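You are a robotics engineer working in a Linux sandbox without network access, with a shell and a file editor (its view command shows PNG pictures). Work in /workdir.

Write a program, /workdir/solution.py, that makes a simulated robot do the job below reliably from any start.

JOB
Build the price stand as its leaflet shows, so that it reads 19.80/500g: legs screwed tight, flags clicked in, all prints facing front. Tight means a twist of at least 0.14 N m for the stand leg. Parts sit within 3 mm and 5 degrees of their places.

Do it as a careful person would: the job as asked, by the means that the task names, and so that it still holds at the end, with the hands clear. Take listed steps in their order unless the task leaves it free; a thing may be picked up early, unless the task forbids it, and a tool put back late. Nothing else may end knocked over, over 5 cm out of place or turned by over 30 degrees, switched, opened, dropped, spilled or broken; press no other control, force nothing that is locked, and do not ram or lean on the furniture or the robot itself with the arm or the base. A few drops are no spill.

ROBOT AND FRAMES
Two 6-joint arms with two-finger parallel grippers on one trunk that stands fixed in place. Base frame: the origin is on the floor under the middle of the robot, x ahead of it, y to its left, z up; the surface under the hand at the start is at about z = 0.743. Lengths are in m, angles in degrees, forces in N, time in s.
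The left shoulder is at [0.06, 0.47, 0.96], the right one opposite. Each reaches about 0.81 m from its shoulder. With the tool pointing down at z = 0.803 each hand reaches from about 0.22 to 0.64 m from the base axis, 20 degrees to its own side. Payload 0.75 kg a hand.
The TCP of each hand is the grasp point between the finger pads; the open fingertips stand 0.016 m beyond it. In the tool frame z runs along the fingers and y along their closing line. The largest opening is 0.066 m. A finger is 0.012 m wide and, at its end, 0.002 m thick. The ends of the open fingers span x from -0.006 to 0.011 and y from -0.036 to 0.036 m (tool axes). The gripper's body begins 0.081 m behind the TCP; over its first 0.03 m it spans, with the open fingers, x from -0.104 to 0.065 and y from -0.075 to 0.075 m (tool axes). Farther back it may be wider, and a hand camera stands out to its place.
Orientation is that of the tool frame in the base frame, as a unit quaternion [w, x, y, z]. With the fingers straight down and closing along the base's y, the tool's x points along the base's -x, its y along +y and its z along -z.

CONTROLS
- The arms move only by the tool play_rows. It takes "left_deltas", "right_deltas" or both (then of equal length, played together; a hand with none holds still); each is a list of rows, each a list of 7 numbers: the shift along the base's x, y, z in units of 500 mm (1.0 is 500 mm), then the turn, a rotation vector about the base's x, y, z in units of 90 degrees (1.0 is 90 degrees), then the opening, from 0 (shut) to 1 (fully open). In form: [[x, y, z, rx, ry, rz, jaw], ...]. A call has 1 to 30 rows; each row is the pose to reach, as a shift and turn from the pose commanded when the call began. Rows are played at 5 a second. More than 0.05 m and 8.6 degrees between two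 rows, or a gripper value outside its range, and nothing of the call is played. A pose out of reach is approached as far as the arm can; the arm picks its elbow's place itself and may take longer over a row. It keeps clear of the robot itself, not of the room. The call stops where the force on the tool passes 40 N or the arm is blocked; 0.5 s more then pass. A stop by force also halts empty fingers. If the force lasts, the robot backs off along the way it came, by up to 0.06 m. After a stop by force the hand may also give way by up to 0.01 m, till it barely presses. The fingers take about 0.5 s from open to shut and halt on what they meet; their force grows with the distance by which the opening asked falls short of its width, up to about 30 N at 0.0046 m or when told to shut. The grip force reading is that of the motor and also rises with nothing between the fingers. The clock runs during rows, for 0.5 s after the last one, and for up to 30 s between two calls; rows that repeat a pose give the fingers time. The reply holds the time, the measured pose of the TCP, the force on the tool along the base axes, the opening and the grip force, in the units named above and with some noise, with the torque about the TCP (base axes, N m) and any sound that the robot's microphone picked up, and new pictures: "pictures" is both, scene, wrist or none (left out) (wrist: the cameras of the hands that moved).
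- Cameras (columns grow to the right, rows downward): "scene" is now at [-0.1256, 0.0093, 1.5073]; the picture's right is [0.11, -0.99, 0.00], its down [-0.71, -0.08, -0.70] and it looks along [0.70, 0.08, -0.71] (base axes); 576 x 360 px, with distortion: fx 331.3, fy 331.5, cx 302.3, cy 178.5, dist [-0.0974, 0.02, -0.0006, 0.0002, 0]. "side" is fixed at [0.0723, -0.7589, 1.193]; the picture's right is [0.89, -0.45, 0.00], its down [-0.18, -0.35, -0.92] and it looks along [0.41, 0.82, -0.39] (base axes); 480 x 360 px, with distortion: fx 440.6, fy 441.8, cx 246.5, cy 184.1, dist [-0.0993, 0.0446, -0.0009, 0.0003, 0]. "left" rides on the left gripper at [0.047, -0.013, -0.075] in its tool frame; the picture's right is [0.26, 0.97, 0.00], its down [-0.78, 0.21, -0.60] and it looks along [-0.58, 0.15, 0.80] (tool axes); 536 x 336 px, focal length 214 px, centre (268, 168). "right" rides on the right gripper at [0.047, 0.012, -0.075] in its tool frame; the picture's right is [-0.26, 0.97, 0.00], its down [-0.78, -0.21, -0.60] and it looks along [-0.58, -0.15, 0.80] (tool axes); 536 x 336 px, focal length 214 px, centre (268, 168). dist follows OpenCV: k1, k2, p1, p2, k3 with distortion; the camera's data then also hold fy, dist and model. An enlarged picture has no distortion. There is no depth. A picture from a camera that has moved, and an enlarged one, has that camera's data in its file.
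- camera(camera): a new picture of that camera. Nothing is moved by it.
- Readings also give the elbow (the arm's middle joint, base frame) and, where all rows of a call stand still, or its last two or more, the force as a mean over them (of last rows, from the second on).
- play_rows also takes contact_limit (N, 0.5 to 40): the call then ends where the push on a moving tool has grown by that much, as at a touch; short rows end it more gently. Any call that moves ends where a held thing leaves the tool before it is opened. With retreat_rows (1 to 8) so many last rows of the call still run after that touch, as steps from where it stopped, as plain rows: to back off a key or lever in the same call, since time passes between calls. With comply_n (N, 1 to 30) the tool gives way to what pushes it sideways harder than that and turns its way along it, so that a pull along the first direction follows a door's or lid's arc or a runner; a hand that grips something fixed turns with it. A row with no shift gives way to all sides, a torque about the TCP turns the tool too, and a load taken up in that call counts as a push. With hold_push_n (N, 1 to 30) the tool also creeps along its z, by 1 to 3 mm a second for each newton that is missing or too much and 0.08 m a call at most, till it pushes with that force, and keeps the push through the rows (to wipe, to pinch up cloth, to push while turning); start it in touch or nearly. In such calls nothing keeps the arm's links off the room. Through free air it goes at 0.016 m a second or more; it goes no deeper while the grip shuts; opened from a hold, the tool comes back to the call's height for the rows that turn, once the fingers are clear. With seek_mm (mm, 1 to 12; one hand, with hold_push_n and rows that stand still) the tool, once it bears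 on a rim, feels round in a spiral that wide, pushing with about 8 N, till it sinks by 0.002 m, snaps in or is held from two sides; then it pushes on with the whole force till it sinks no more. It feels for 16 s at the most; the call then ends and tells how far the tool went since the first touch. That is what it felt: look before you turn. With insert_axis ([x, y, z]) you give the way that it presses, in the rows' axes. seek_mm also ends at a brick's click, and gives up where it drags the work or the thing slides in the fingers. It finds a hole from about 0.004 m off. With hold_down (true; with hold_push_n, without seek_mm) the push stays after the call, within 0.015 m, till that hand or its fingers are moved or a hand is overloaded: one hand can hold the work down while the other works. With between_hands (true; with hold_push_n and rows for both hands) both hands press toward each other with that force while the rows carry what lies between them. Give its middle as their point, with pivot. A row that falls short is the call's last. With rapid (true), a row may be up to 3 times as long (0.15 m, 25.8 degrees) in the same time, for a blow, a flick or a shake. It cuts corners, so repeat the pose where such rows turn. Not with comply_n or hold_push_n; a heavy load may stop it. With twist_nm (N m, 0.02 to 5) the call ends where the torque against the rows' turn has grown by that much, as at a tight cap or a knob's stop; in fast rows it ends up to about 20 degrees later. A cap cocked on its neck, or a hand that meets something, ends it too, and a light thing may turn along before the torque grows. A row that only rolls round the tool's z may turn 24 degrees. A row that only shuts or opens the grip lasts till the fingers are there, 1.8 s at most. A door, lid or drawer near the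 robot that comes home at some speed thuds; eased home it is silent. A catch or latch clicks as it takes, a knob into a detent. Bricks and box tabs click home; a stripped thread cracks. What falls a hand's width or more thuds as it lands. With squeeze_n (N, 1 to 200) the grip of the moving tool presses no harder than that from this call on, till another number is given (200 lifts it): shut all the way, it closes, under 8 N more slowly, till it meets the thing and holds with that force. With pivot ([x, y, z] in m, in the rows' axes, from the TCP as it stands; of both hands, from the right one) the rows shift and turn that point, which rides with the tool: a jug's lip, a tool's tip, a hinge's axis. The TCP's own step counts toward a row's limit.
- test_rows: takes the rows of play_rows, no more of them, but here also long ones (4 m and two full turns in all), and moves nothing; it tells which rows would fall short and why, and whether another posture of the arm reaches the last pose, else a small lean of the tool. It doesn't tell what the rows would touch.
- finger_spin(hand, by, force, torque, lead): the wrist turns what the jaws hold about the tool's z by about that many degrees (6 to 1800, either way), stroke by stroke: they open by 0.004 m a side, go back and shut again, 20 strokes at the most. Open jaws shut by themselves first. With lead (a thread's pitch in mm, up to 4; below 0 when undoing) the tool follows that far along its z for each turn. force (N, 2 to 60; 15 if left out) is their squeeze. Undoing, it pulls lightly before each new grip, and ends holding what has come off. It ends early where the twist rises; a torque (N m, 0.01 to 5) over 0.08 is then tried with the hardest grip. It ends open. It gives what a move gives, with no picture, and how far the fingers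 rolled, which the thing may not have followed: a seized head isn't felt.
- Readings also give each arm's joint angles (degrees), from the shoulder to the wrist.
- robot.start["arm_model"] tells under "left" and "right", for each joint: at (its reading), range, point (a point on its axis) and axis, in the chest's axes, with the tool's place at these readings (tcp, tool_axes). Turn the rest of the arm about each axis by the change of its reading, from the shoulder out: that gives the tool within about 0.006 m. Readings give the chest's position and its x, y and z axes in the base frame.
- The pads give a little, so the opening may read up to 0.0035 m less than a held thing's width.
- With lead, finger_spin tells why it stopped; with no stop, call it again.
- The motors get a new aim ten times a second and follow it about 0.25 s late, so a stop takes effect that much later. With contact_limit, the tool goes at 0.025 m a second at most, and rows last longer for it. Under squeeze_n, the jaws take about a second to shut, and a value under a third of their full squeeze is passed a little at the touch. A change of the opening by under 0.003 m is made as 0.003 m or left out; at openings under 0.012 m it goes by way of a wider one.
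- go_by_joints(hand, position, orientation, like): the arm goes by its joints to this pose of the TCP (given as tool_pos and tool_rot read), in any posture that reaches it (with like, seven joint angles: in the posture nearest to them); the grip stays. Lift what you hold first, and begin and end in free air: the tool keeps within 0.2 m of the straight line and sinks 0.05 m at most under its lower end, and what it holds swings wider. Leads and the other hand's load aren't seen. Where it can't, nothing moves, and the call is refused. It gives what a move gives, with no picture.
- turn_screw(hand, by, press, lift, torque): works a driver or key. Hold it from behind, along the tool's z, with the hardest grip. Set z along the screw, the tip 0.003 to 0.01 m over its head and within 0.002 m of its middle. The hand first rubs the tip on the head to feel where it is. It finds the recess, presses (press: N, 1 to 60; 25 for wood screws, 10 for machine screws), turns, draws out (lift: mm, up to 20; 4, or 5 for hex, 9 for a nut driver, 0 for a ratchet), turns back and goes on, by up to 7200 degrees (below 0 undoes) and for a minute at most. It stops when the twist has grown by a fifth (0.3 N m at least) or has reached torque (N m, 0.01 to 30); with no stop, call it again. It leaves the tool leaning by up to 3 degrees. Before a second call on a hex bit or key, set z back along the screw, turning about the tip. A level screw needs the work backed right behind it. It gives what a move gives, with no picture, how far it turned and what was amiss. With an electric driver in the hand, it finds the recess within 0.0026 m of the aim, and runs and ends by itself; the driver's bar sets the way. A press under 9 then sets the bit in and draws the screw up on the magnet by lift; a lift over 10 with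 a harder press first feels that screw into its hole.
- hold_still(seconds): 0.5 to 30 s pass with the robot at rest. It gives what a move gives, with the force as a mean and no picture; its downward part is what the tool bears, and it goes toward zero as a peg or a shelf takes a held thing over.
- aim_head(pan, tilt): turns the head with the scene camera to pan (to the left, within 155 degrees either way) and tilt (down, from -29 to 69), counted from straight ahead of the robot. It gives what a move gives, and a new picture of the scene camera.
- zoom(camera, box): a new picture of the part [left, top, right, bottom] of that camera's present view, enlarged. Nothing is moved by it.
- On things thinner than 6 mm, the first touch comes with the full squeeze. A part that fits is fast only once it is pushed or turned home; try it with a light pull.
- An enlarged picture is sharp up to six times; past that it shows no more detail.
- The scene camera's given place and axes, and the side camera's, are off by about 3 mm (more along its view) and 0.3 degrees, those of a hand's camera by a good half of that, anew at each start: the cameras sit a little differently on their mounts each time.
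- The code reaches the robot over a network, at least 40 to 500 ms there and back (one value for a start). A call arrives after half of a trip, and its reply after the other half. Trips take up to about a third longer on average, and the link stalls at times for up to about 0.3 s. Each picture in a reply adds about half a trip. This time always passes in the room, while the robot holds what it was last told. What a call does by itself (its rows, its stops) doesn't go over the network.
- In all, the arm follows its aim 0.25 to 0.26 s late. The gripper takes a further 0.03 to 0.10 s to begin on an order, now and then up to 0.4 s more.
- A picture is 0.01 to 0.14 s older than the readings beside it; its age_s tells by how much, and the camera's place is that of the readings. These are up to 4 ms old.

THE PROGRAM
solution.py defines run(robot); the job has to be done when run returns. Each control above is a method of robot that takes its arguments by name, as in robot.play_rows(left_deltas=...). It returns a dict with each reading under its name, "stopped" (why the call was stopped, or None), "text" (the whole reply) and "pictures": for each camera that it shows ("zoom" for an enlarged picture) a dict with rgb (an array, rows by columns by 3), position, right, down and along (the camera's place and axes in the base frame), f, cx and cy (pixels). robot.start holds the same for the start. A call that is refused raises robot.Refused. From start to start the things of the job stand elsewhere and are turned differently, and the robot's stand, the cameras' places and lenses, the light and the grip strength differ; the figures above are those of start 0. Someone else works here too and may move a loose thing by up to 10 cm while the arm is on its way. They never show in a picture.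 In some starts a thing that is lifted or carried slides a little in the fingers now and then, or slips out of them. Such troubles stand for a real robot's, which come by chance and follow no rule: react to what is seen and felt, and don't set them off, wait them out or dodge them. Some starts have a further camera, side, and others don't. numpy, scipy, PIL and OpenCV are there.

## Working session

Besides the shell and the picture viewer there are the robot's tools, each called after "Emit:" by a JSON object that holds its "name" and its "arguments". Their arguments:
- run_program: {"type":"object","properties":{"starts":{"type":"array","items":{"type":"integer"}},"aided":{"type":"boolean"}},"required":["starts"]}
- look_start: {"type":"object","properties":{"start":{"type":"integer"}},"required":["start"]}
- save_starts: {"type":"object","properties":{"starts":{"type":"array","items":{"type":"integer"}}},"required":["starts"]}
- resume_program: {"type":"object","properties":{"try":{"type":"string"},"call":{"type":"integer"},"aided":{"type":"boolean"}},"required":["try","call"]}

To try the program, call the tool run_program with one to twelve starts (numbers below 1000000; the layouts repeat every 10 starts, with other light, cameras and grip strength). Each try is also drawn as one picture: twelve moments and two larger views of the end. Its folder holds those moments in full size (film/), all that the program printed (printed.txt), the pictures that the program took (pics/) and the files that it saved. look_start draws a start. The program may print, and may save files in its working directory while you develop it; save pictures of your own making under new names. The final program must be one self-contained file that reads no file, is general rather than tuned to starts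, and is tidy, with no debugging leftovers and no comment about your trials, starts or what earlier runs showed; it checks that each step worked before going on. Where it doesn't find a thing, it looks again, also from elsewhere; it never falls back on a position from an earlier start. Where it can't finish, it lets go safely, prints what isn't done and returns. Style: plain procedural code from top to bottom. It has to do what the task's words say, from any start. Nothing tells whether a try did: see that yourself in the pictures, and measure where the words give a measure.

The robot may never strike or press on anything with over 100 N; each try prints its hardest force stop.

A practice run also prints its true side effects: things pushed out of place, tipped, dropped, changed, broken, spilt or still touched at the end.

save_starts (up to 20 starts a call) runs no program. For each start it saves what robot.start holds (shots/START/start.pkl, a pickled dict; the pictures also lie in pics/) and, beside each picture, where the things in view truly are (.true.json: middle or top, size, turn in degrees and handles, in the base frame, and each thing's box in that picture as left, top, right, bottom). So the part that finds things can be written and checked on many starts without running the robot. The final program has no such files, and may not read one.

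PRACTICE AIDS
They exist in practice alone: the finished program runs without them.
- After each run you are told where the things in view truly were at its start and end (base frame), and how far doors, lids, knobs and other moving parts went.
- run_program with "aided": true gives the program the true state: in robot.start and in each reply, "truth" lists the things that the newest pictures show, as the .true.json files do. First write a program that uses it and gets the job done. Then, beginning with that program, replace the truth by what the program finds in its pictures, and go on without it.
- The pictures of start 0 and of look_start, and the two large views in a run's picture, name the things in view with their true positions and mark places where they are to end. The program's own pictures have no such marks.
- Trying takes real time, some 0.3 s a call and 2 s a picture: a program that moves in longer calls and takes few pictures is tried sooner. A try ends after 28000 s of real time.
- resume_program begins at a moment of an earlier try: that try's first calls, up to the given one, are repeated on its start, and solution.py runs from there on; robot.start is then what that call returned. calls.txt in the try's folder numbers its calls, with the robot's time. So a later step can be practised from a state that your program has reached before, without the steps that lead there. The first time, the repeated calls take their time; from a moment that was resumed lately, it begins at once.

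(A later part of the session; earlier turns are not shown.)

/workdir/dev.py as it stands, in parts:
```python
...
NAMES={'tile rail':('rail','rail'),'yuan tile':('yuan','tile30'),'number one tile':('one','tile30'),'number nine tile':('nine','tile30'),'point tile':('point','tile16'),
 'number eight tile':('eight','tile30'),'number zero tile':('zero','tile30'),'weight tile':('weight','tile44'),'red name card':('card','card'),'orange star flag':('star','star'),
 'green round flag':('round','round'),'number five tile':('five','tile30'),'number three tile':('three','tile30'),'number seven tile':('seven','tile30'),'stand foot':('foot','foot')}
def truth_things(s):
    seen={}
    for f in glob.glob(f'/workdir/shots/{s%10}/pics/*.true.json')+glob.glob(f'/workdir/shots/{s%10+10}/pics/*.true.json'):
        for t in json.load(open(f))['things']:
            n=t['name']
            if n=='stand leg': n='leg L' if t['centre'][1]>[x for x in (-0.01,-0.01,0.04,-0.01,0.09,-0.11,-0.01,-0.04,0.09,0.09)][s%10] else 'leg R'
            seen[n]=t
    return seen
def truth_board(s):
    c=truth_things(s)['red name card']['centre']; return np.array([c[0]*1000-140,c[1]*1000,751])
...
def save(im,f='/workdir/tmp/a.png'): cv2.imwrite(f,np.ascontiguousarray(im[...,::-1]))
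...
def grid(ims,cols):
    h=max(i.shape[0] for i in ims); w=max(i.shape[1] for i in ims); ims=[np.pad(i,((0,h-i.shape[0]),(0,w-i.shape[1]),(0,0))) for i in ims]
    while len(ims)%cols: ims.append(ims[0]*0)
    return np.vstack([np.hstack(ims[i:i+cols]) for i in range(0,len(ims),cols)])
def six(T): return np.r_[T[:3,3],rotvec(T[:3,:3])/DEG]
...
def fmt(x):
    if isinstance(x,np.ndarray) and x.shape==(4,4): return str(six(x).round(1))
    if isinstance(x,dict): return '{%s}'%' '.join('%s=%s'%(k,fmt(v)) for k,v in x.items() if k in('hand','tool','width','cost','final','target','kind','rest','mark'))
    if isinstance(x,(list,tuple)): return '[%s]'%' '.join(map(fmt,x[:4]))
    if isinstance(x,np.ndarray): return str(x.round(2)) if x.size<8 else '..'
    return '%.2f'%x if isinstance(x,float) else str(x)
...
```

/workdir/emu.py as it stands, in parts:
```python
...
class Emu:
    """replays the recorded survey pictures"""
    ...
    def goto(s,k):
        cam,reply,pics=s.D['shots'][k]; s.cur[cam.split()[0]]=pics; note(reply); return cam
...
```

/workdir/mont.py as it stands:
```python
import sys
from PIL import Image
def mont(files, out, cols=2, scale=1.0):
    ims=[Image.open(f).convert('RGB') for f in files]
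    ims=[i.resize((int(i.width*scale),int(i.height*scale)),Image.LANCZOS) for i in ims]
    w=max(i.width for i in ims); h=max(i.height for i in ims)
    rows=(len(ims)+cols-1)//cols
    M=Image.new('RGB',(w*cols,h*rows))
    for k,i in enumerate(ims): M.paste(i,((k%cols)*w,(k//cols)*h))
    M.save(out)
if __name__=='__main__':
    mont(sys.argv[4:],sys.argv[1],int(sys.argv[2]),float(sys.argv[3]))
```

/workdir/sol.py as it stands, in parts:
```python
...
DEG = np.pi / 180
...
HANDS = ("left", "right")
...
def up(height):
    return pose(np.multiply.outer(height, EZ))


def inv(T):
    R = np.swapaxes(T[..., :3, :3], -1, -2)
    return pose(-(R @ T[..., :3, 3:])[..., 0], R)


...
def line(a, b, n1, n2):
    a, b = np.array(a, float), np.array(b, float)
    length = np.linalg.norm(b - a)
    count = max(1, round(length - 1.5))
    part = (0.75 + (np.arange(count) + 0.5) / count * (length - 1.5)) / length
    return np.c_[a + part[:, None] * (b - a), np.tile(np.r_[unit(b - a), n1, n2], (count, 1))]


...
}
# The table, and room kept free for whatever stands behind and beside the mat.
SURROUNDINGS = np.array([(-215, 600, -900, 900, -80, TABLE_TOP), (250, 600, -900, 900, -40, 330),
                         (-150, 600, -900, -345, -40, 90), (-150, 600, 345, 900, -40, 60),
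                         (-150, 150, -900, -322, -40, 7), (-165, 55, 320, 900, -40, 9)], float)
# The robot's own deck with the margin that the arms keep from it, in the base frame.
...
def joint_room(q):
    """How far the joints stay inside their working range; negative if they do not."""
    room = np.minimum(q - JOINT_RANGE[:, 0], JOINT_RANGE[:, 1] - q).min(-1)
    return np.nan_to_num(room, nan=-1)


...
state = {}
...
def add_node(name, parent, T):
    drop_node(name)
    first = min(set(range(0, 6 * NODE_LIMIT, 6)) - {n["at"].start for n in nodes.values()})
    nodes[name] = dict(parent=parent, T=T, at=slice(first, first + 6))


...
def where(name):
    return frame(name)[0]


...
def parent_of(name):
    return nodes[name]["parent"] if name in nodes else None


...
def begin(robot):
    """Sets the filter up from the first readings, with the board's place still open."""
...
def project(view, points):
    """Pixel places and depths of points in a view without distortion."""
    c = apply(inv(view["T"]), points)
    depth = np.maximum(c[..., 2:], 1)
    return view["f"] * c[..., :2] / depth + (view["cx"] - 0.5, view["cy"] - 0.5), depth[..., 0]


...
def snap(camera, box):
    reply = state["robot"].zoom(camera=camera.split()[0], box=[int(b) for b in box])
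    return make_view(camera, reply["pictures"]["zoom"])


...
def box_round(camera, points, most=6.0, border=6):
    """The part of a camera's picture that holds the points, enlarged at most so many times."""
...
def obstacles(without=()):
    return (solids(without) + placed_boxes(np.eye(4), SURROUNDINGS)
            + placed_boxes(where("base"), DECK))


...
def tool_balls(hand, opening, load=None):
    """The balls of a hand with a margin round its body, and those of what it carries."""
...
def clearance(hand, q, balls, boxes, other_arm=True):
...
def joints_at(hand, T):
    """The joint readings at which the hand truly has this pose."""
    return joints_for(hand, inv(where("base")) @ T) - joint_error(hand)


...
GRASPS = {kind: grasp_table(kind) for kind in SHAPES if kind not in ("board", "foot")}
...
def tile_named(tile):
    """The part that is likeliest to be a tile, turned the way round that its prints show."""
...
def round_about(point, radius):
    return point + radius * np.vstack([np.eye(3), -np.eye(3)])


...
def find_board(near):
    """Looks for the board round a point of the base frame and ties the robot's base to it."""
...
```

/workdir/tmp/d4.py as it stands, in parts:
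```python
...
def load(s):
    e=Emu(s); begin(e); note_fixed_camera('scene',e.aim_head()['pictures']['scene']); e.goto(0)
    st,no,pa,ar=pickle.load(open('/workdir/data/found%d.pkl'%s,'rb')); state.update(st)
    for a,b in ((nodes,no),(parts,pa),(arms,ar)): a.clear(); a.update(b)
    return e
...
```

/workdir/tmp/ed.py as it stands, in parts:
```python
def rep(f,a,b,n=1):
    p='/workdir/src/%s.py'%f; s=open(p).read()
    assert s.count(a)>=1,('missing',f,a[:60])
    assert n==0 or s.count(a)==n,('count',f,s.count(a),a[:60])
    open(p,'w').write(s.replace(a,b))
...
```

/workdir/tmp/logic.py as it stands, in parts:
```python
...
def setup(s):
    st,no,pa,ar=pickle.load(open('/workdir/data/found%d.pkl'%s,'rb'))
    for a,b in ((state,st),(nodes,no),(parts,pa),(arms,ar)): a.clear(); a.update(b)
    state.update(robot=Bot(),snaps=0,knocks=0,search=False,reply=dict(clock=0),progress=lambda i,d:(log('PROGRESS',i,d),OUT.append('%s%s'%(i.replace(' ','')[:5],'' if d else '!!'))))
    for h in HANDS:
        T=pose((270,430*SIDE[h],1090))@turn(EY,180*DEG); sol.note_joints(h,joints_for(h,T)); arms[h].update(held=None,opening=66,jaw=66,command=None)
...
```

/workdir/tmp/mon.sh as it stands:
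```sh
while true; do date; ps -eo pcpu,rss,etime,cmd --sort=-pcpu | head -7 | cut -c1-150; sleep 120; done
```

```bash
cd /workdir && cat src/p7.py; cat dev.py tmp/full.py tmp/logic.py tmp/ed.py tmp/d7.py
```

```text
# ---------------------------------------------------------------------------- the job
# Each item has the part it goes on, its pose there, and how deep it sinks below the rim.

PLACES = {
    "left leg": ("foot", pose((0, STUD_Y, FOOT_TOP + 5.5)), 6.5),
    "right leg": ("foot", pose((0, -STUD_Y, FOOT_TOP + 5.5)), 6.5),
    "rail": ("foot", up(FOOT_TOP + LEG_SHOULDER), LEG_TOP - LEG_SHOULDER),
    **{tile: ("rail", pose((POCKET_X, y, RAIL_TOP - POCKET_DEPTH + 28)), POCKET_DEPTH)
       for tile, (y, _) in POCKETS.items()},
    "card": ("rail", pose((SLOT_X, 0, RAIL_TOP - SLOT_DEPTH)), SLOT_DEPTH),
    "star": ("rail", pose((0, HOLE_Y, RAIL_TOP + 2)), PIN_LENGTH - 2),
    "round": ("rail", pose((0, -HOLE_Y, RAIL_TOP + 2)), PIN_LENGTH - 2),
}


def goal_of(item):
    """Where an item is to end, also while the rail is not yet on its legs."""
    parent, place, _ = PLACES[item]
    on_legs = parent == "foot" or parent_of("rail") == "foot"
    return (where(parent) if on_legs else goal_of("rail")) @ place


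def part_for(item):
    """The name of the part that is to become an item of the stand; None if it is missing."""
    if not known("foot") or not known("rail"):
        return None
    if item in TILES:
        return tile_named(item)
    if not item.endswith("leg"):
        return item if known(item) else None
    legs = [name for name in parts if parts[name]["kind"] == "leg" and known(name)]
    stud = goal_of(item)[:3, 3]
    legs = [name for name in legs if parent_of(name) != "foot" or np.linalg.norm(middle(name) - stud) < 60]
    return min(legs, key=lambda name: (not held(name), np.linalg.norm(middle(name) - stud)), default=None)


def is_seated(item):
    name = part_for(item)
    if name is None or held(name):
        return False
    error = inv(goal_of(item)) @ where(name)
    if item.endswith("leg"):
        return np.hypot(*error[:2, 3]) < 3 and error[2, 3] < 3.5 and error[2, 2] > np.cos(9 * DEG)
    loose = 2.5 if item in ("star", "round") else 1
    return np.linalg.norm(error[:3, 3]) < 2.7 * loose and angle(error) < 4.5 * loose * DEG


def carry_out(name, step, item=None):
    """Takes a part, or puts the held part where the plan says."""
    if not held(name):
        before = where(name)
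        step["still right"] = lambda: item is None or (part_for(item) == name and angle(inv(before) @ where(name)) < 1)
        return take(name, step)
    if step["final"]:
        return put(name, *PLACES[item])
    return put(name, "board", step["target"], HOLDER_DEPTH.get(name, 0))


def set_aside(name, keep_free):
    """Sets a part down where it is out of the way and handy for later."""
    items = [item for item in PLACES if part_for(item) == name]
    goal = goal_of(items[0]) if items else where(name)
    for _ in range(6):
        step = known(name) and not state["search"] and plan(name, goal, keep_free=keep_free)
        if not step:
            return False
        was_held = held(name)
        if carry_out(name, step) and was_held:
            return True
    return False


def room_round(T, kind, margin):
    corners = apply(T, SHAPES[kind]["corners"])
    return placed_boxes(np.eye(4), np.c_[corners.min(0) - margin, corners.max(0) + margin].reshape(1, 6))


def free_hands(but=None):
    """Sets down whatever the hands hold, except one part."""
    for hand in HANDS:
        name = arms[hand]["held"]
        if name and name != but and holds(name):
            set_aside(name, placed_boxes(np.eye(4), SURROUNDINGS))


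def clear_way(name, item):
    """Moves the loose part that keeps the hands from an item or from its place."""
    goal = goal_of(item)
    needed = [part_for(other) for other in PLACES if not is_seated(other)]
    others = sorted({other for other in needed if other and other != name}, key=lambda other: min(
        np.linalg.norm(apply(where(other), OUTLINES[parts[other]["kind"]][:, :3]) - point, axis=1).min()
        for point in (middle(name), goal[:3, 3])))
    for without in [[other] for other in others[:4]] + [others[1::-1], others[2::-1]]:
        step = plan(name, goal, without)
        if step is None:
            continue
        other = without[-1]
        if other not in HOLDER_DEPTH:
            kind = parts[name]["kind"]
            return set_aside(other, room_round(where(name), kind, 35) + room_round(goal, kind, 35))
        keep_free = room_round(where(other), other, 20)
        arms[step["hand"]]["held"] = name
        lift = plan(other, where(other))
        arms[step["hand"]]["held"] = None
        return bool(lift) and carry_out(other, lift) and park(lift["hand"]) and set_aside(name, keep_free)
    return False


def clear_rail_room():
    """Moves the tiles that the hands could no longer reach once the rail is on."""
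    rail = placed_boxes(goal_of("rail"), np.array([(-22, 22, -153, 153, -FOOT_TOP - LEG_SHOULDER, RAIL_TOP),
                                                   (-16, -3, -120, 120, RAIL_TOP, 76)], float))
    for tile in POCKETS:
        name = part_for(tile)
        if name:
            now, later = (first_grasps(name, obstacles([name, "rail"]) + more)[1].min() for more in ([], rail))
            if later > now + 2.5:
                set_aside(name, rail)


def fit(item):
    """Brings an item to its place, step by step, looking again whenever something is amiss."""
    setbacks, knocks = 0, state["knocks"]
    for _ in range(24):
        if state["search"] or part_for(item) is None:
            survey()
        name = part_for(item)
        if is_seated(item) or setbacks > 2 or state["knocks"] > knocks + 3:
            break
        free_hands(but=name)
        if state["search"]:
            continue
        step = name and holds_or_rests(name) and plan(name, goal_of(item))
        if step:
            print(item, name, "held" if held(name) else "take", step["hand"], step["final"], step["cost"])
            carry_out(name, step, item)
        elif not state["search"] and not (name and clear_way(name, item)):
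            setbacks += 1
    return is_seated(item)


def holds_or_rests(name):
    return not held(name) or holds(name)


def get_ready(robot):
    """Learns how the cameras sit, finds the board and then all the parts."""
    begin(robot)
    ahead = np.array([450.0, 0, 750])
    add_node("base", "board", pose(-ahead))
    state["lens"]["scene"], state["search"] = robot.start["pictures"]["scene"], False
    for hand in HANDS:
        set_jaw(hand, FULL_OPENING)
        calibrate_mount(hand)
    for hand in HANDS:
        park(hand)
    if not any(find_board(ahead + shift) for shift in ((0, 0, 0), (0, 250, 0), (0, -250, 0), (150, 0, 0))):
        return False
    survey(least=2)
    return True


def fit_leg(item):
    return any(fit(item) and screw(part_for(item), PLACES[item][1][1, 3]) for _ in range(4))


def build():
    """Does the leaflet's steps in their order. Returns those that are not done."""
    steps = [*PLACES, "click"]
    for k, item in enumerate(steps):
        if item == "rail":
            clear_rail_room()
        if item == "click":
            done = any(fit("star") and fit("round") and click_flags() for _ in range(3))
        else:
            done = fit_leg(item) if item.endswith("leg") else fit(item)
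        state["progress"](item, done)
        if not done:
            return steps[k:]
    return []


def run(robot):
    left = build() if get_ready(robot) else ["finding the board"]
    free_hands()
    for hand in HANDS:
        park(hand)
    print("Not done:", ", ".join(left)) if left else print("The price stand is built.")
"""dev helpers: truth, drawing"""
import re, sys, json, glob, pickle, time
sys.path.insert(0,'/workdir')
import numpy as np, cv2
import sol
from sol import *
np.set_printoptions(precision=2,suppress=True,linewidth=200)
NAMES={'tile rail':('rail','rail'),'yuan tile':('yuan','tile30'),'number one tile':('one','tile30'),'number nine tile':('nine','tile30'),'point tile':('point','tile16'),
 'number eight tile':('eight','tile30'),'number zero tile':('zero','tile30'),'weight tile':('weight','tile44'),'red name card':('card','card'),'orange star flag':('star','star'),
 'green round flag':('round','round'),'number five tile':('five','tile30'),'number three tile':('three','tile30'),'number seven tile':('seven','tile30'),'stand foot':('foot','foot')}
def truth_things(s):
    seen={}
    for f in glob.glob(f'/workdir/shots/{s%10}/pics/*.true.json')+glob.glob(f'/workdir/shots/{s%10+10}/pics/*.true.json'):
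        for t in json.load(open(f))['things']:
            n=t['name']
            if n=='stand leg': n='leg L' if t['centre'][1]>[x for x in (-0.01,-0.01,0.04,-0.01,0.09,-0.11,-0.01,-0.04,0.09,0.09)][s%10] else 'leg R'
            seen[n]=t
    return seen
def truth_board(s):
    c=truth_things(s)['red name card']['centre']; return np.array([c[0]*1000-140,c[1]*1000,751])
def truth_parts(s):
    """approximate poses in board frame (lying/leaning orientation only approximate)"""
    th=truth_things(s); o=truth_board(s); out={}
    for n,t in th.items():
        if n not in NAMES and not n.startswith('leg'): continue
        name,kind=NAMES.get(n,(n,'leg')); c=np.array(t['centre'])*1000-o
        R=turn(EZ,(t['yaw']+90)*DEG)
        if t['tilt']>5: R=R@turn(EY,t['tilt']*DEG)
        out[name]=(kind,pose(c)@R@pose(-SHAPES[kind]['centre']))
    for name,kind,T in (('foot','foot',pose((-25,0,0))),('seven','tile30',pose((116,225,29))),('three','tile30',pose((-58,225,29))),('five','tile30',pose((-116,-225,29)))):
        out.setdefault(name,(kind,T))
    return out
def save(im,f='/workdir/tmp/a.png'): cv2.imwrite(f,np.ascontiguousarray(im[...,::-1]))
def overlay(view,sc=2,names=None):
    im=cv2.resize((255*(view['rgb']/255.)**0.7).astype(np.uint8),None,fx=sc,fy=sc,interpolation=cv2.INTER_CUBIC)
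    for n in names or parts:
        e=seen_edges(view,shape_of(n),where(n),solids([n]),most=900)
        if len(e)<3: continue
        px,nr,_=edge_lines(view,e,np.zeros(3)); r,st=nearest_edges(view,px,nr,1.2)
        for p,a in zip(px,r):
            x,y=((p+0.5)*sc).astype(int); im[max(y-1,0):y+1,max(x-1,0):x+1]=(0,255,0) if abs(a)<1.2 else (255,0,255)
    return im
def grid(ims,cols):
    h=max(i.shape[0] for i in ims); w=max(i.shape[1] for i in ims); ims=[np.pad(i,((0,h-i.shape[0]),(0,w-i.shape[1]),(0,0))) for i in ims]
    while len(ims)%cols: ims.append(ims[0]*0)
    return np.vstack([np.hstack(ims[i:i+cols]) for i in range(0,len(ims),cols)])
def six(T): return np.r_[T[:3,3],rotvec(T[:3,:3])/DEG]
def sd(name,other='board',centre=None): return np.sqrt(np.diag(doubt(name,other,middle(name) if centre is None else centre)))/LOOSE
class Fake:
    def __init__(s,start): s.start=start
def setup_truth(s,start=None,robot=None,spread=1.0):
    start=start or pickle.load(open(f'/workdir/shots/{s}/start.pkl','rb')); begin(robot or Fake(start))
    nodes['base']['T']=pose(-truth_board(s)); loosen('base',np.array([3,3,2,.05*DEG,.05*DEG,.5*DEG]),np.eye(4))
    for n,(k,T) in truth_parts(s).items(): put_part(n,k,T,LOOSE*spread)
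class Rec:
    """records all calls"""
    def __init__(s,robot): s.robot=robot; s.start=robot.start; s.Refused=robot.Refused; s.log=[]; s.n=0
    def __getattr__(s,name):
        def call(**kw):
            s.n+=1
            r=getattr(s.robot,name)(**kw)
            for l in r.get('text','').split('\n'):
                if l and not re.match(r'(left_|right_|clock|chest|head pan|(left|right) joints allow)',l) and name not in('zoom','camera','aim_head'): log('   TEXT',s.n,l[:200])
            return r
        return call
    def dump(s): pickle.dump((s.start,s.log),open('log.pkl','wb'))
VIEWS=[]
def hook_views(out='ov'):
    import os; os.makedirs(out,exist_ok=True); orig=sol.track_all
    def track_all(view,last=None):
        f=orig(view,last); n=state['robot'].n
        names=[k for k in parts if known(k) and k in f and k!='board']
        cv2.imwrite('%s/%04d_%s.jpg'%(out,n,view['camera'].split()[0]),overlay(view,1.5,names or ['board'])[...,::-1],[cv2.IMWRITE_JPEG_QUALITY,88])
        log('  look',n,view['camera'].split()[0],' '.join('%s%s %.2f'%('*'*(k==last),k.replace(' ','_'),x) for k,x in f.items()))
        return f
    sol.track_all=track_all
def log(*a):
    with open('log.txt','a') as f: print(*a,file=f)
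def fmt(x):
    if isinstance(x,np.ndarray) and x.shape==(4,4): return str(six(x).round(1))
    if isinstance(x,dict): return '{%s}'%' '.join('%s=%s'%(k,fmt(v)) for k,v in x.items() if k in('hand','tool','width','cost','final','target','kind','rest','mark'))
    if isinstance(x,(list,tuple)): return '[%s]'%' '.join(map(fmt,x[:4]))
    if isinstance(x,np.ndarray): return str(x.round(2)) if x.size<8 else '..'
    return '%.2f'%x if isinstance(x,float) else str(x)
DEPTH=[0]
def trace(*names):
    for fn in names:
        def wrap(*a,_f=getattr(sol,fn),_n=fn,**k):
            t=time.process_time(); log('#'*(DEPTH[0]+1),state['robot'].n,'t=%.0f'%state['reply']['clock'],_n,*[fmt(x) for x in a if not(isinstance(x,dict) and 'rgb' in x)]); DEPTH[0]+=1
            try: r=_f(*a,**k)
            finally: DEPTH[0]-=1
            if _n not in('lose','adopt'): log('#'*(DEPTH[0]+1),state['robot'].n,_n,'->',fmt(r),'cpu %.0f'%(time.process_time()-t))
            return r
        setattr(sol,fn,wrap)
def hook_moves():
    sol.print=lambda *a: log('>>',state['robot'].n,*map(fmt,a))
    orig=sol.follow
    def follow(hand,postures,*a,**k):
        r=orig(hand,postures,*a,**k); T=links(hand,postures[-1])[6]; A=links(hand,arms[hand]['q'])[6]; n=arms[hand]['held']
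        log('  move',state['robot'].n,hand,len(postures),'miss',between(T,A,T[:3,3])[:3].round(1),'open %.1f'%arms[hand]['opening'],(fmt(where(n))+' inhand '+fmt(nodes[n]['T'])) if n in parts else '',r or '')
        return r
    sol.follow=follow
def dump_parts():
    for n in parts:
        if n!='board': log('   part',n,nodes[n]['parent'],fmt(nodes[n]['T']),'LOST'*parts[n]['lost'],list(TILES)[ROWS[parts[n]['kind']][parts[n]['prints'][ROWS[parts[n]['kind']]].max(1).argmax()]] if n.startswith('tile') else '')
def progress(item,done):
    log('PROGRESS',item,done,state['reply']['clock']); dump_parts(); checkpoint(item)
def hooks():
    hook_views(); hook_moves(); trace('survey','lose','adopt','plan','grip','put','let_go','screw','click_flags','set_aside','clear_way','fit')
    orig=sol.travel
    def travel(*a,**k):
        r=orig(*a,**k)
        if not r: log('  TRAVEL FAILED',*map(fmt,a))
        return r
    sol.travel=travel
def checkpoint(tag):
    st={k:v for k,v in state.items() if k not in('robot','progress')}; n=state['robot'].n
    pickle.dump((st,nodes,parts,arms,n),open('ck_%s.pkl'%tag.replace(' ',''),'wb')); log('CHECKPOINT',tag,n)
def restore(robot,f):
    st,no,pa,ar,n=pickle.load(open('/workdir/runs/'+f,'rb')); rec=Rec(robot); rec.n=n
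    for a,b in ((state,st),(nodes,no),(parts,pa),(arms,ar)): a.clear(); a.update(b)
    state['robot']=rec; state['progress']=progress; return rec
def start_no():
    import os; return int(os.getcwd().split('start')[-1].split('_')[0])
import sys; sys.path.insert(0,'/workdir')
from dev import *
import traceback
def run(robot):
    hooks(); rec=Rec(robot); orig=sol.begin
    def begin(r): orig(r); state['progress']=progress
    sol.begin=begin
    ready=sol.get_ready
    def get_ready(r):
        ok=ready(r); progress('ready',ok); return ok
    sol.get_ready=get_ready
    try: sol.run(rec)
    except Exception: log(traceback.format_exc()); print(traceback.format_exc()[-600:]); checkpoint('crash')
    dump_parts()
"""kinematic dry run: perfect robot, no vision"""
from dev import *
import os, traceback
os.makedirs('/workdir/tmp/w',exist_ok=True)
class Bot:
    n=0; Refused=ValueError
    def hold_still(s,**k): return {}
def setup(s):
    st,no,pa,ar=pickle.load(open('/workdir/data/found%d.pkl'%s,'rb'))
    for a,b in ((state,st),(nodes,no),(parts,pa),(arms,ar)): a.clear(); a.update(b)
    state.update(robot=Bot(),snaps=0,knocks=0,search=False,reply=dict(clock=0),progress=lambda i,d:(log('PROGRESS',i,d),OUT.append('%s%s'%(i.replace(' ','')[:5],'' if d else '!!'))))
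    for h in HANDS:
        T=pose((270,430*SIDE[h],1090))@turn(EY,180*DEG); sol.note_joints(h,joints_for(h,T)); arms[h].update(held=None,opening=66,jaw=66,command=None)
OUT=[]; EXPECT=[0]; PLACE={}
def send(commands,**o):
    state['robot'].n+=1; state['reply']['clock']+=1+0.2*len(list(commands.values())[0])
    for h,c in commands.items():
        q=joints_for(h,c[-1]); assert joint_room(q)>-5*DEG,q/DEG
        sol.note_joints(h,q)
        if not arms[h]['held'] or arms[h]['jaw']>0: arms[h]['opening']=arms[h]['jaw']
    if 'twist_nm' in o:
        for n in parts:
            if parent_of(n)=='foot' and n.startswith('leg') and np.linalg.norm(middle(n)-where(list(commands)[0])[:3,3])<60: nodes[n]['T'][2,3]=12.5
        return 'torque'
    if len(commands)==2: state['snaps']+=1
def set_jaw(h,o,**k):
    arms[h]['jaw']=float(np.clip(o,0,66)); arms[h]['opening']=arms[h]['jaw'] or EXPECT[0]-1
sol.send=send; sol.set_jaw=set_jaw; sol.command_for=lambda h,q,*a,**k: links(h,q)[6]
sol.look=lambda *a,**k:{}; sol.all_in_place=lambda: True; sol.twist_on=lambda h:0.3
def survey(*a,**k):
    for h in HANDS: sol.park(h)
    state['search']=False
sol.survey=survey
_grip,_screw,_put,_let=sol.grip,sol.screw,sol.put,sol.let_go
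def grip(n,step): EXPECT[0]=step['width']; OUT.append(step['hand'][0]); return _grip(n,step)
def screw(*a): EXPECT[0]=18; return _screw(*a)
def put(n,parent,place,depth): PLACE[n]=place; return _put(n,parent,place,depth)
def let_go(n,parent):
    _let(n,parent)
    if n in PLACE: nodes[n]['T']=PLACE.pop(n).copy()
    elif n in('star','round'): nodes[n]['T']=PLACES[n][1]@up(-1.6)
sol.grip,sol.screw,sol.put,sol.let_go=grip,screw,put,let_go
hook_moves(); trace('lose','plan','grip','put','screw','click_flags','set_aside','clear_way','fit')
_tr=sol.travel
def travel(*a):
    r=_tr(*a)
    if not r: log('  TRAVEL FAILED',*map(fmt,a)); OUT.append('T?')
    return r
sol.travel=travel
if __name__=='__main__':
    for s in [int(a) for a in sys.argv[1:]] or range(30,40):
        os.makedirs('/workdir/tmp/w/%d'%s,exist_ok=True); os.chdir('/workdir/tmp/w/%d'%s); open('log.txt','w'); setup(s); OUT.clear(); t=time.time()
        try: sol.build()
        except Exception: print(traceback.format_exc()[-700:])
        print(s,' '.join(OUT),'%.0fs'%(time.time()-t),flush=True)
def rep(f,a,b,n=1):
    p='/workdir/src/%s.py'%f; s=open(p).read()
    assert s.count(a)>=1,('missing',f,a[:60])
    assert n==0 or s.count(a)==n,('count',f,s.count(a),a[:60])
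    open(p,'w').write(s.replace(a,b))
def func(f,name,new):
    import re
    p='/workdir/src/%s.py'%f; s=open(p).read()
    m=re.search(r'^def %s\(.*?(?=^\S|\Z)'%name,s[:],re.S|re.M) 
    i=s.index('def %s('%name); j=i+1
    m=re.search(r'\n\n\n(?=\S)',s[i:]); j=i+m.start() if m else len(s.rstrip('\n'))
    if not new.strip(): open(p,'w').write(s[:i]+s[j+3:]); return
    open(p,'w').write(s[:i]+new.strip('\n')+s[j:])
from emu import *
import os; os.makedirs('/workdir/tmp/w',exist_ok=True); os.chdir('/workdir/tmp/w')
hook_views()
for s in [int(a) for a in sys.argv[1:]]:
    open('log.txt','w'); t0=time.time(); e=Emu(s); begin(e); state['lens']['scene']=e.start['pictures']['scene']; state['search']=False
    add_node('base','board',np.eye(4))
    for h in HANDS: print('mount',bool(calibrate_mount(h)))
    e.goto(0); print(find_board(np.array([450.,0,750])))
    for x in ():
        for y in (-140,140): look('scene',round_about(np.array([x,y,0]),130))
    for k in range(len(e.D['shots'])):
        cam=e.goto(k); v=snap(cam,box_round(cam,WORK_AREA)); print(cam,{k:round(x,2) for k,x in sol.track_all(v).items()})
        for kinds in SEARCH_ORDER: find_in(v,kinds,np.array([(0,0,0),(0,200,0),(0,-200,0),(190,0,0)][k],float))
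        print('missing',[k for k in COUNTS if missing(k)])
    tp=truth_parts(s); print(s,[(t,int(np.linalg.norm(middle(n)-tp[t][1][:3,3])),int(angle(inv(tp[t][1])@where(n))/DEG)) for t in TILES for n in [tile_named(t)] if n],'%.0fs'%(time.time()-t0))
    print(six(inv(where('base')))[:3]-truth_board(s),[nodes[h+' joints']['T']/DEG for h in HANDS])
    pickle.dump((dict(cov=state['cov'],lens=state['lens']),nodes,parts,arms),open('/workdir/data/found%d.pkl'%s,'wb'))
```

```bash
cd /workdir && python3 mont.py tmp/a.png 3 1.0 shots/4/pics/000_scene.png shots/6/pics/000_scene.png shots/8/pics/000_scene.png shots/3/pics/000_scene.png shots/5/pics/000_scene.png shots/1/pics/000_scene.png; ls shots/4/pics; cat tmp/mon.log | tail -5
```

```text
000_left.json
000_left.png
000_left.true.json
000_right.json
000_right.png
000_right.true.json
000_scene.json
000_scene.png
000_scene.true.json
000_side.json
000_side.png
000_side.true.json
 0.2 13616    03:22:42 /process_api --firecracker-init --addr 0.0.0.0:2024 --max-ws-buffer-size 32768 --block-local-connections --log-vsock-port 5002 
 0.2     0    03:02:10 [kdamond.0]
 0.0     0       35:56 [kworker/1:1-mm_percpu_wq]
 0.0  1116    03:22:38 line_io_tools/binary_backend --uid 1000 --gid 1000 --startup-timeout 60 --env {"AWS_CA_BUNDLE": "/etc/ssl/certs/ca-certificates
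```

View /workdir/tmp/a.png

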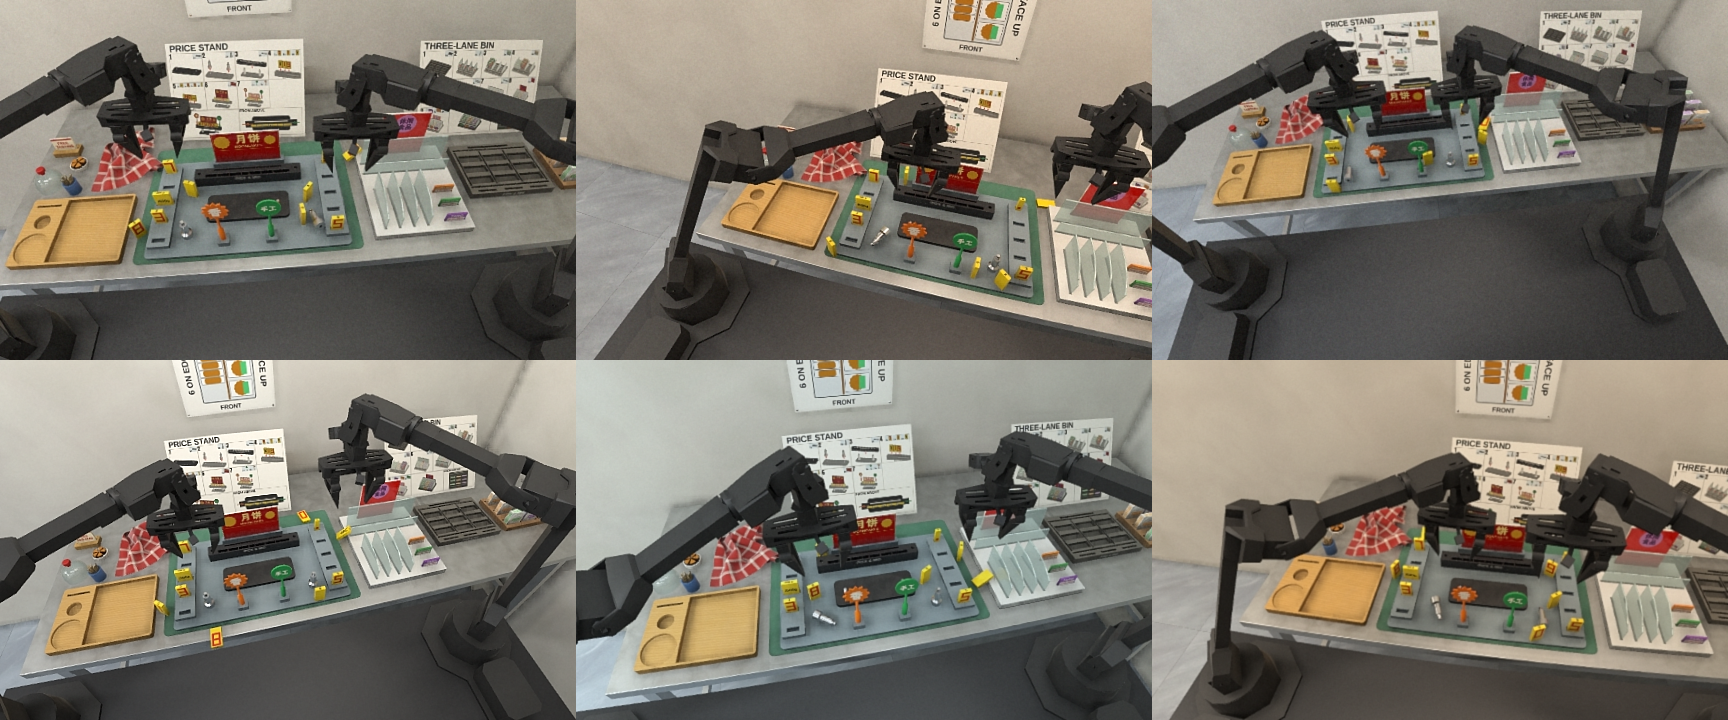

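```bash
cd /workdir/tmp && pkill -f mon.sh; cat > e.py <<'EOF'
from ed import *
rep('p1','''# The table, and room kept free for whatever stands behind and beside the mat.
SURROUNDINGS = np.array([(-215, 600, -900, 900, -80, TABLE_TOP), (250, 600, -900, 900, -40, 330),
                         (-150, 600, -900, -345, -40, 90), (-150, 600, 345, 900, -40, 60),
                         (-150, 150, -900, -322, -40, 7), (-165, 55, 320, 900, -40, 9)], float)''',
'''# The rest of the workplace: table, leaflets, the tray side, and the bin with its walls and sign.
SURROUNDINGS = np.array([(-215, 600, -900, 900, -80, TABLE_TOP), (250, 600, -900, 900, -40, 330),
                         (-150, 600, 345, 900, -40, 60), (-165, 55, 320, 900, -40, 9),
                         (-150, 160, -900, -322, -40, 7), (-135, 5, -900, -345, -40, 86),
                         (59, 69, -900, -331, -40, 48), (99, 109, -900, -328, -40, 102),
                         (137, 149, -900, -376, -40, 166), (-200, 600, -900, -590, -40, 90)], float)''')
EOF
python3 e.py; cd ..; time ./py tmp/logic.py 34 36 38
```

```text
34 l leftl r r r right r l rail l yuan l one r l l l nine r l point l eight r zero l weigh l card l star r round l r click 41s
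36 l leftl r right r rail r r yuan l l one l T? nine r point l eight zero!! 13s
38 l l leftl r right r rail!! 4s
real	0m58.657s
user	0m58.480s
sys	0m0.154s
```

```bash
cd /workdir && grep -v "move" tmp/w/38/log.txt | tail -32 | cut -c1-250; echo; grep -v "move" tmp/w/36/log.txt | tail -42 | cut -c1-250
```

```text
## 51 t=174 clear_way rail rail
### 51 t=174 plan rail [-24.8  -0.4  62.6   0.2   0.2   0.2] [card]
### 51 plan -> None cpu 0
### 51 t=174 plan rail [-24.8  -0.4  62.6   0.2   0.2   0.2] [round]
### 51 plan -> None cpu 0
### 51 t=174 plan rail [-24.8  -0.4  62.6   0.2   0.2   0.2] [star]
### 51 plan -> None cpu 0
### 51 t=174 plan rail [-24.8  -0.4  62.6   0.2   0.2   0.2] [tile30 2]
### 51 plan -> None cpu 0
### 51 t=174 plan rail [-24.8  -0.4  62.6   0.2   0.2   0.2] [round card]
### 51 plan -> None cpu 0
### 51 t=174 plan rail [-24.8  -0.4  62.6   0.2   0.2   0.2] [star round card]
### 51 plan -> None cpu 0
## 51 clear_way -> False cpu 0
## 51 t=174 plan rail [-24.8  -0.4  62.6   0.2   0.2   0.2]
## 51 plan -> None cpu 0
## 51 t=174 clear_way rail rail
### 51 t=174 plan rail [-24.8  -0.4  62.6   0.2   0.2   0.2] [card]
### 51 plan -> None cpu 0
### 51 t=174 plan rail [-24.8  -0.4  62.6   0.2   0.2   0.2] [round]
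### 51 plan -> None cpu 0
### 51 t=174 plan rail [-24.8  -0.4  62.6   0.2   0.2   0.2] [star]
### 51 plan -> None cpu 0
### 51 t=174 plan rail [-24.8  -0.4  62.6   0.2   0.2   0.2] [tile30 2]
### 51 plan -> None cpu 0
### 51 t=174 plan rail [-24.8  -0.4  62.6   0.2   0.2   0.2] [round card]
### 51 plan -> None cpu 0
### 51 t=174 plan rail [-24.8  -0.4  62.6   0.2   0.2   0.2] [star round card]
### 51 plan -> None cpu 0
## 51 clear_way -> False cpu 0
# 51 fit -> False cpu 0
PROGRESS rail False

### 112 plan -> None cpu 0
### 112 t=340 plan tile30 7 [-33.7 -54.1 110.3   0.    0.4  -0. ] [tile44]
### 112 plan -> None cpu 0
### 112 t=340 plan tile30 7 [-33.7 -54.1 110.3   0.    0.4  -0. ] [star round]
### 112 plan -> None cpu 0
### 112 t=340 plan tile30 7 [-33.7 -54.1 110.3   0.    0.4  -0. ] [card star round]
### 112 plan -> None cpu 0
## 112 clear_way -> False cpu 0
## 112 t=340 plan tile30 7 [-33.7 -54.1 110.3   0.    0.4  -0. ]
## 112 plan -> None cpu 0
## 112 t=340 clear_way tile30 7 zero
### 112 t=340 plan tile30 7 [-33.7 -54.1 110.3   0.    0.4  -0. ] [round]
### 112 plan -> None cpu 0
### 112 t=340 plan tile30 7 [-33.7 -54.1 110.3   0.    0.4  -0. ] [star]
### 112 plan -> None cpu 0
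### 112 t=340 plan tile30 7 [-33.7 -54.1 110.3   0.    0.4  -0. ] [card]
### 112 plan -> None cpu 0
### 112 t=340 plan tile30 7 [-33.7 -54.1 110.3   0.    0.4  -0. ] [tile44]
### 112 plan -> None cpu 0
### 112 t=340 plan tile30 7 [-33.7 -54.1 110.3   0.    0.4  -0. ] [star round]
### 112 plan -> None cpu 0
### 112 t=340 plan tile30 7 [-33.7 -54.1 110.3   0.    0.4  -0. ] [card star round]
### 112 plan -> None cpu 0
## 112 clear_way -> False cpu 0
## 112 t=340 plan tile30 7 [-33.7 -54.1 110.3   0.    0.4  -0. ]
## 112 plan -> None cpu 0
## 112 t=340 clear_way tile30 7 zero
### 112 t=340 plan tile30 7 [-33.7 -54.1 110.3   0.    0.4  -0. ] [round]
### 112 plan -> None cpu 0
### 112 t=340 plan tile30 7 [-33.7 -54.1 110.3   0.    0.4  -0. ] [star]
### 112 plan -> None cpu 0
### 112 t=340 plan tile30 7 [-33.7 -54.1 110.3   0.    0.4  -0. ] [card]
### 112 plan -> None cpu 0
### 112 t=340 plan tile30 7 [-33.7 -54.1 110.3   0.    0.4  -0. ] [tile44]
### 112 plan -> None cpu 0
### 112 t=340 plan tile30 7 [-33.7 -54.1 110.3   0.    0.4  -0. ] [star round]
### 112 plan -> None cpu 0
### 112 t=340 plan tile30 7 [-33.7 -54.1 110.3   0.    0.4  -0. ] [card star round]
### 112 plan -> None cpu 0
## 112 clear_way -> False cpu 0
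# 112 fit -> False cpu 0
PROGRESS zero False
```

```bash
cd /workdir && cat > tmp/q.py <<'EOF'
import sys; sys.path.insert(0,'/workdir/tmp')
from logic import *
import dev; dev.log=lambda *a: None
import logic; logic.log=dev.log
os.chdir('/workdir/tmp/w')
def show():
    for n in parts:
        if n!='board': print(n,parent_of(n),fmt(where(n)))
setup(36); n=tile_named('zero'); print(n,fmt(where(n)), six(inv(where('base'))))
boxes=obstacles([n]); table=GRASPS['tile30']; T=where(n)
tools=T@table['T']
for hand in HANDS:
    k=np.flatnonzero(tools[:,2,2]<0.2)
    q=joints_at(hand,np.stack([tools[k],tools[k]@up(-15),tools[k]@up(-45),up(35)@tools[k]]))
    room=joint_room(q)
    print(hand,(room.min(0)>0).sum(),(room[0]>0).sum(),(room[:3].min(0)>0).sum())
    for i in np.flatnonzero(room[0]>0):
        balls=tool_balls(hand,min(table['width'][k[i]]+9,66))
        g=[clearance(hand,q[s,i][None],balls,boxes,False)[0] if room[s,i]>0 else -99 for s in range(4)]
        if g[0]>-6: print(hand,table['width'][k[i]],table['cost'][k[i]],'z',tools[k[i],:3,2],'room',room[:,i]/DEG,np.round(g,1))
setup(38); show()
EOF
./py tmp/q.py | cut -c1-200; grep -v move tmp/w/38/log.txt | grep -n "rail\|set_aside\|put" | head -12 | cut -c1-200
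```

```text
tile30 7 [ 176.1 -319.5   -6.    72.3  -67.1   73.5] [454.9   -5.23 749.08   0.01  -0.01   0.33]
left 0 0 0
right 46 46 46
card board [141.2   0.    1.3   0.1  -0.3   0. ]
star board [-124.9   60.    16.3   -0.     0.1   -0.4]
round board [-124.8  -60.2   16.1   -0.     0.2   -0.1]
rail board [ 58.5 -29.4  18.7  -1.   89.8   0.6]
foot board [-25.   -0.2   0.6   0.2   0.2   0.2]
tile16 board [ 116.5 -225.2   29.     0.    -0.3   -0.5]
tile30 0 board [-156.7  209.1   28.2   -0.5    0.2  174.9]
tile30 1 board [-115.7 -225.4   29.4   -0.2   -0.9   -0.1]
tile30 2 board [ -87.7  -84.2   28.1    0.7   -0.  -168.4]
tile30 3 board [102.9 178.5  27.3  -0.2  -0.2  95.4]
tile30 4 board [116.5 225.3  29.5   0.6  -1.1   1. ]
tile30 5 board [-57.4 225.3  29.2   0.6  -1.2   1. ]
tile44 board [  0.6 225.4  28.8   0.3  -0.6   0.4]
tile30 6 board [ -13.4 -275.3   20.1   -1.3   -0.   138.3]
tile30 7 board [  61.7 -298.8    5.7    6.9   82.1  -36.4]
leg 0 board [-132.9  170.8   15.7   -1.1   96.4    1.1]
leg 1 board [ -99.7 -155.3    0.     0.1    0.   103.9]
10:## 4 t=11 put leg 0 board [  45.   150.    13.9 -134.4    0.   119.7] 0
11:## 9 put -> True cpu 0
20:## 13 t=39 put leg 0 foot [ 0.  80.  17.5  0.   0.   0. ] 6.50
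21:## 19 put -> True cpu 0
36:## 29 t=102 put leg 1 foot [  0.  -80.   17.5   0.    0.    0. ] 6.50
37:## 35 put -> True cpu 0
43:# 41 t=144 set_aside tile30 2 [[[ 25.    0.1 -48.5  -0.2  -0.2  -0.2] [ 22. 153.  48.]] [[  34.5    0.1 -117.5   -0.2   -0.2   -0.2] [  6.5 120.   21. ]]]
50:## 46 t=161 put tile30 2 board [-135. -140.   28.    0.    0.   90.] 0
51:## 51 put -> True cpu 0
52:# 51 set_aside -> True cpu 2
53:# 51 t=174 fit rail
54:## 51 t=174 plan rail [-24.8  -0.4  62.6   0.2   0.2   0.2]
```

```bash
cd /workdir && cat > tmp/q2.py <<'EOF'
from dev import *
for s in range(10):
    t=truth_things(s)['tile rail']; print(s,np.array(t['centre'])*1000-truth_board(s),t['yaw'],t['tilt'],t.get('size'))
    st,no,pa,ar=pickle.load(open('/workdir/data/found%d.pkl'%(30+s),'rb')); print('   ',six(no['rail']['T']))
from emu import *
e=Emu(38); begin(e); state['lens']['scene']=e.start['pictures']['scene']; state['search']=False
add_node('base','board',np.eye(4)); e.goto(0); find_board(np.array([450.,0,750]))
v=snap('scene',box_round('scene',round_about(np.array([75,-29,17]),165)))
save(cv2.resize((255*(v['rgb']/255.)**0.6).astype(np.uint8),None,fx=2,fy=2,interpolation=cv2.INTER_CUBIC))
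EOF
./py tmp/q2.py
```

```text
0 [80.  0. 17.] -90.0 0 [0.3, 0.038, 0.034]
    [80.43  0.13 -0.33  0.04 -0.15  0.08]
1 [80.  0. 17.] -90.0 0 [0.3, 0.038, 0.034]
    [80.18  0.15 -0.39  0.04  0.46  0.08]
2 [80.  0. 17.] -90.0 0 [0.3, 0.038, 0.034]
    [80.2   0.12 -0.34  0.03  0.47  0.02]
3 [80.  0. 17.] -90.0 0 [0.3, 0.038, 0.034]
    [80.49  0.1  -0.55  0.02 -0.04  0.05]
4 [80.  0. 17.] -90.0 0 [0.3, 0.038, 0.034]
    [80.82  0.12 -0.36  0.11 -0.4   0.05]
5 [80.  0. 17.] -90.0 0 [0.3, 0.038, 0.034]
    [80.46 -0.11 -0.11 -0.17 -0.12 -0.15]
6 [80.  0. 17.] -90.0 0 [0.3, 0.038, 0.034]
    [80.42  0.09 -0.15  0.03 -0.18  0.05]
7 [ 56. -11.  18.] -91.0 0 [0.3, 0.038, 0.034]
    [ 56.49 -10.85  -0.3    0.09   0.02  -0.47]
8 [ 77. -29.  17.] 91.0 0 [0.3, 0.038, 0.034]
    [ 58.52 -29.43  18.66  -1.02  89.8    0.59]
9 [80.  0. 17.] -90.0 0 [0.3, 0.038, 0.034]
    [80.55  0.04 -0.69  0.17  0.12  0.14]
```

View /workdir/tmp/a.png

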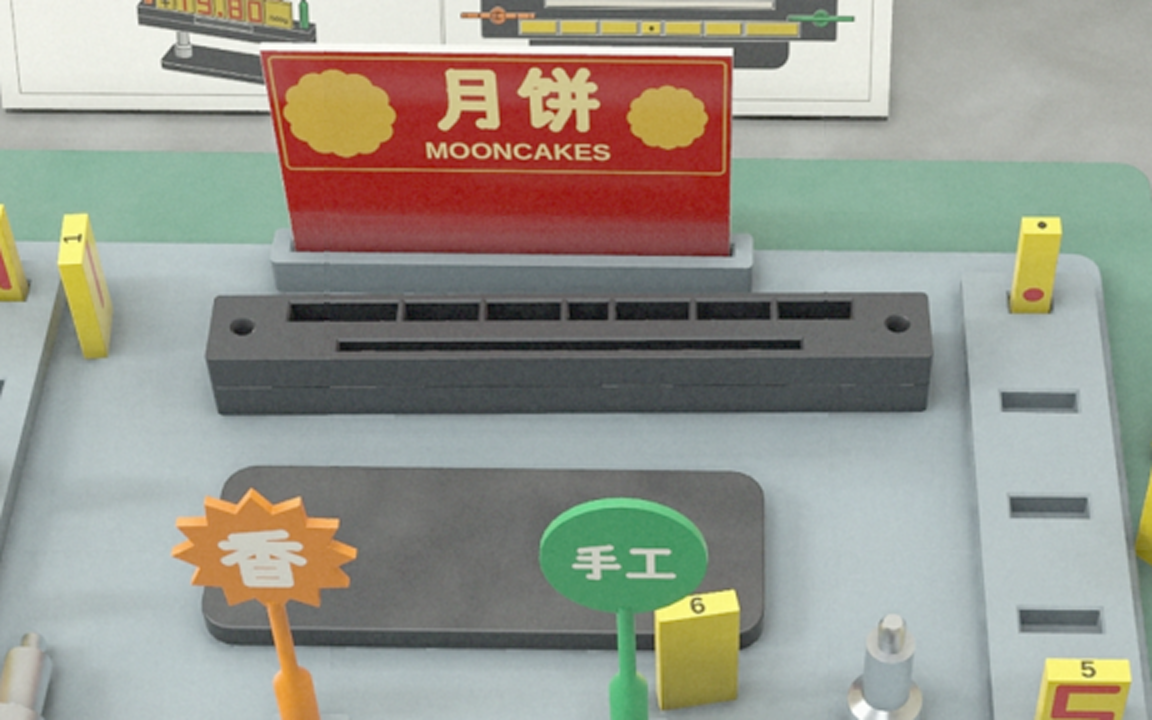

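```bash
cd /workdir && cat > tmp/q2.py <<'EOF'
from dev import *
for s in (0,4,6,7):
    print(s)
    for n,t in truth_things(s).items():
        if n not in NAMES and not n.startswith('leg'): print('  ',n,np.array(t.get('centre',t.get('top')))*1000-truth_board(s),t.get('yaw'),t.get('tilt'),t.get('size'))
from emu import *
ims=[]
for s in (36,34):
    e=Emu(s); begin(e); state['lens']['scene']=e.start['pictures']['scene']; state['search']=False
    add_node('base','board',np.eye(4)); e.goto(0); find_board(np.array([450.,0,750]))
    v=snap('scene',box_round('scene',round_about(np.array([250,-300,17]),200)))
    im=cv2.resize((255*(v['rgb']/255.)**0.8).astype(np.uint8),None,fx=1.5,fy=1.5,interpolation=cv2.INTER_CUBIC)
    for x in (250,300,350,400):
        p=(project(v,np.array([(x,y,-11.) for y in (-600,100)]))[0]*1.5).astype(int); cv2.line(im,p[0].tolist(),p[1].tolist(),(255,0,255),1)
    ims.append(im)
save(grid(ims,2))
EOF
./py tmp/q2.py
```

```text
0
   clear divider [ -65. -350.   39.] 0.0 0 [0.132, 0.004, 0.088]
4
   clear divider [ -65. -388.   39.] 0.0 0 [0.132, 0.004, 0.088]
6
   parts board [0. 0. 5.] -90.0 0 [0.52, 0.32, 0.026]
7
   clear divider [ -65. -370.   39.] 0.0 0 [0.132, 0.004, 0.088]
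```

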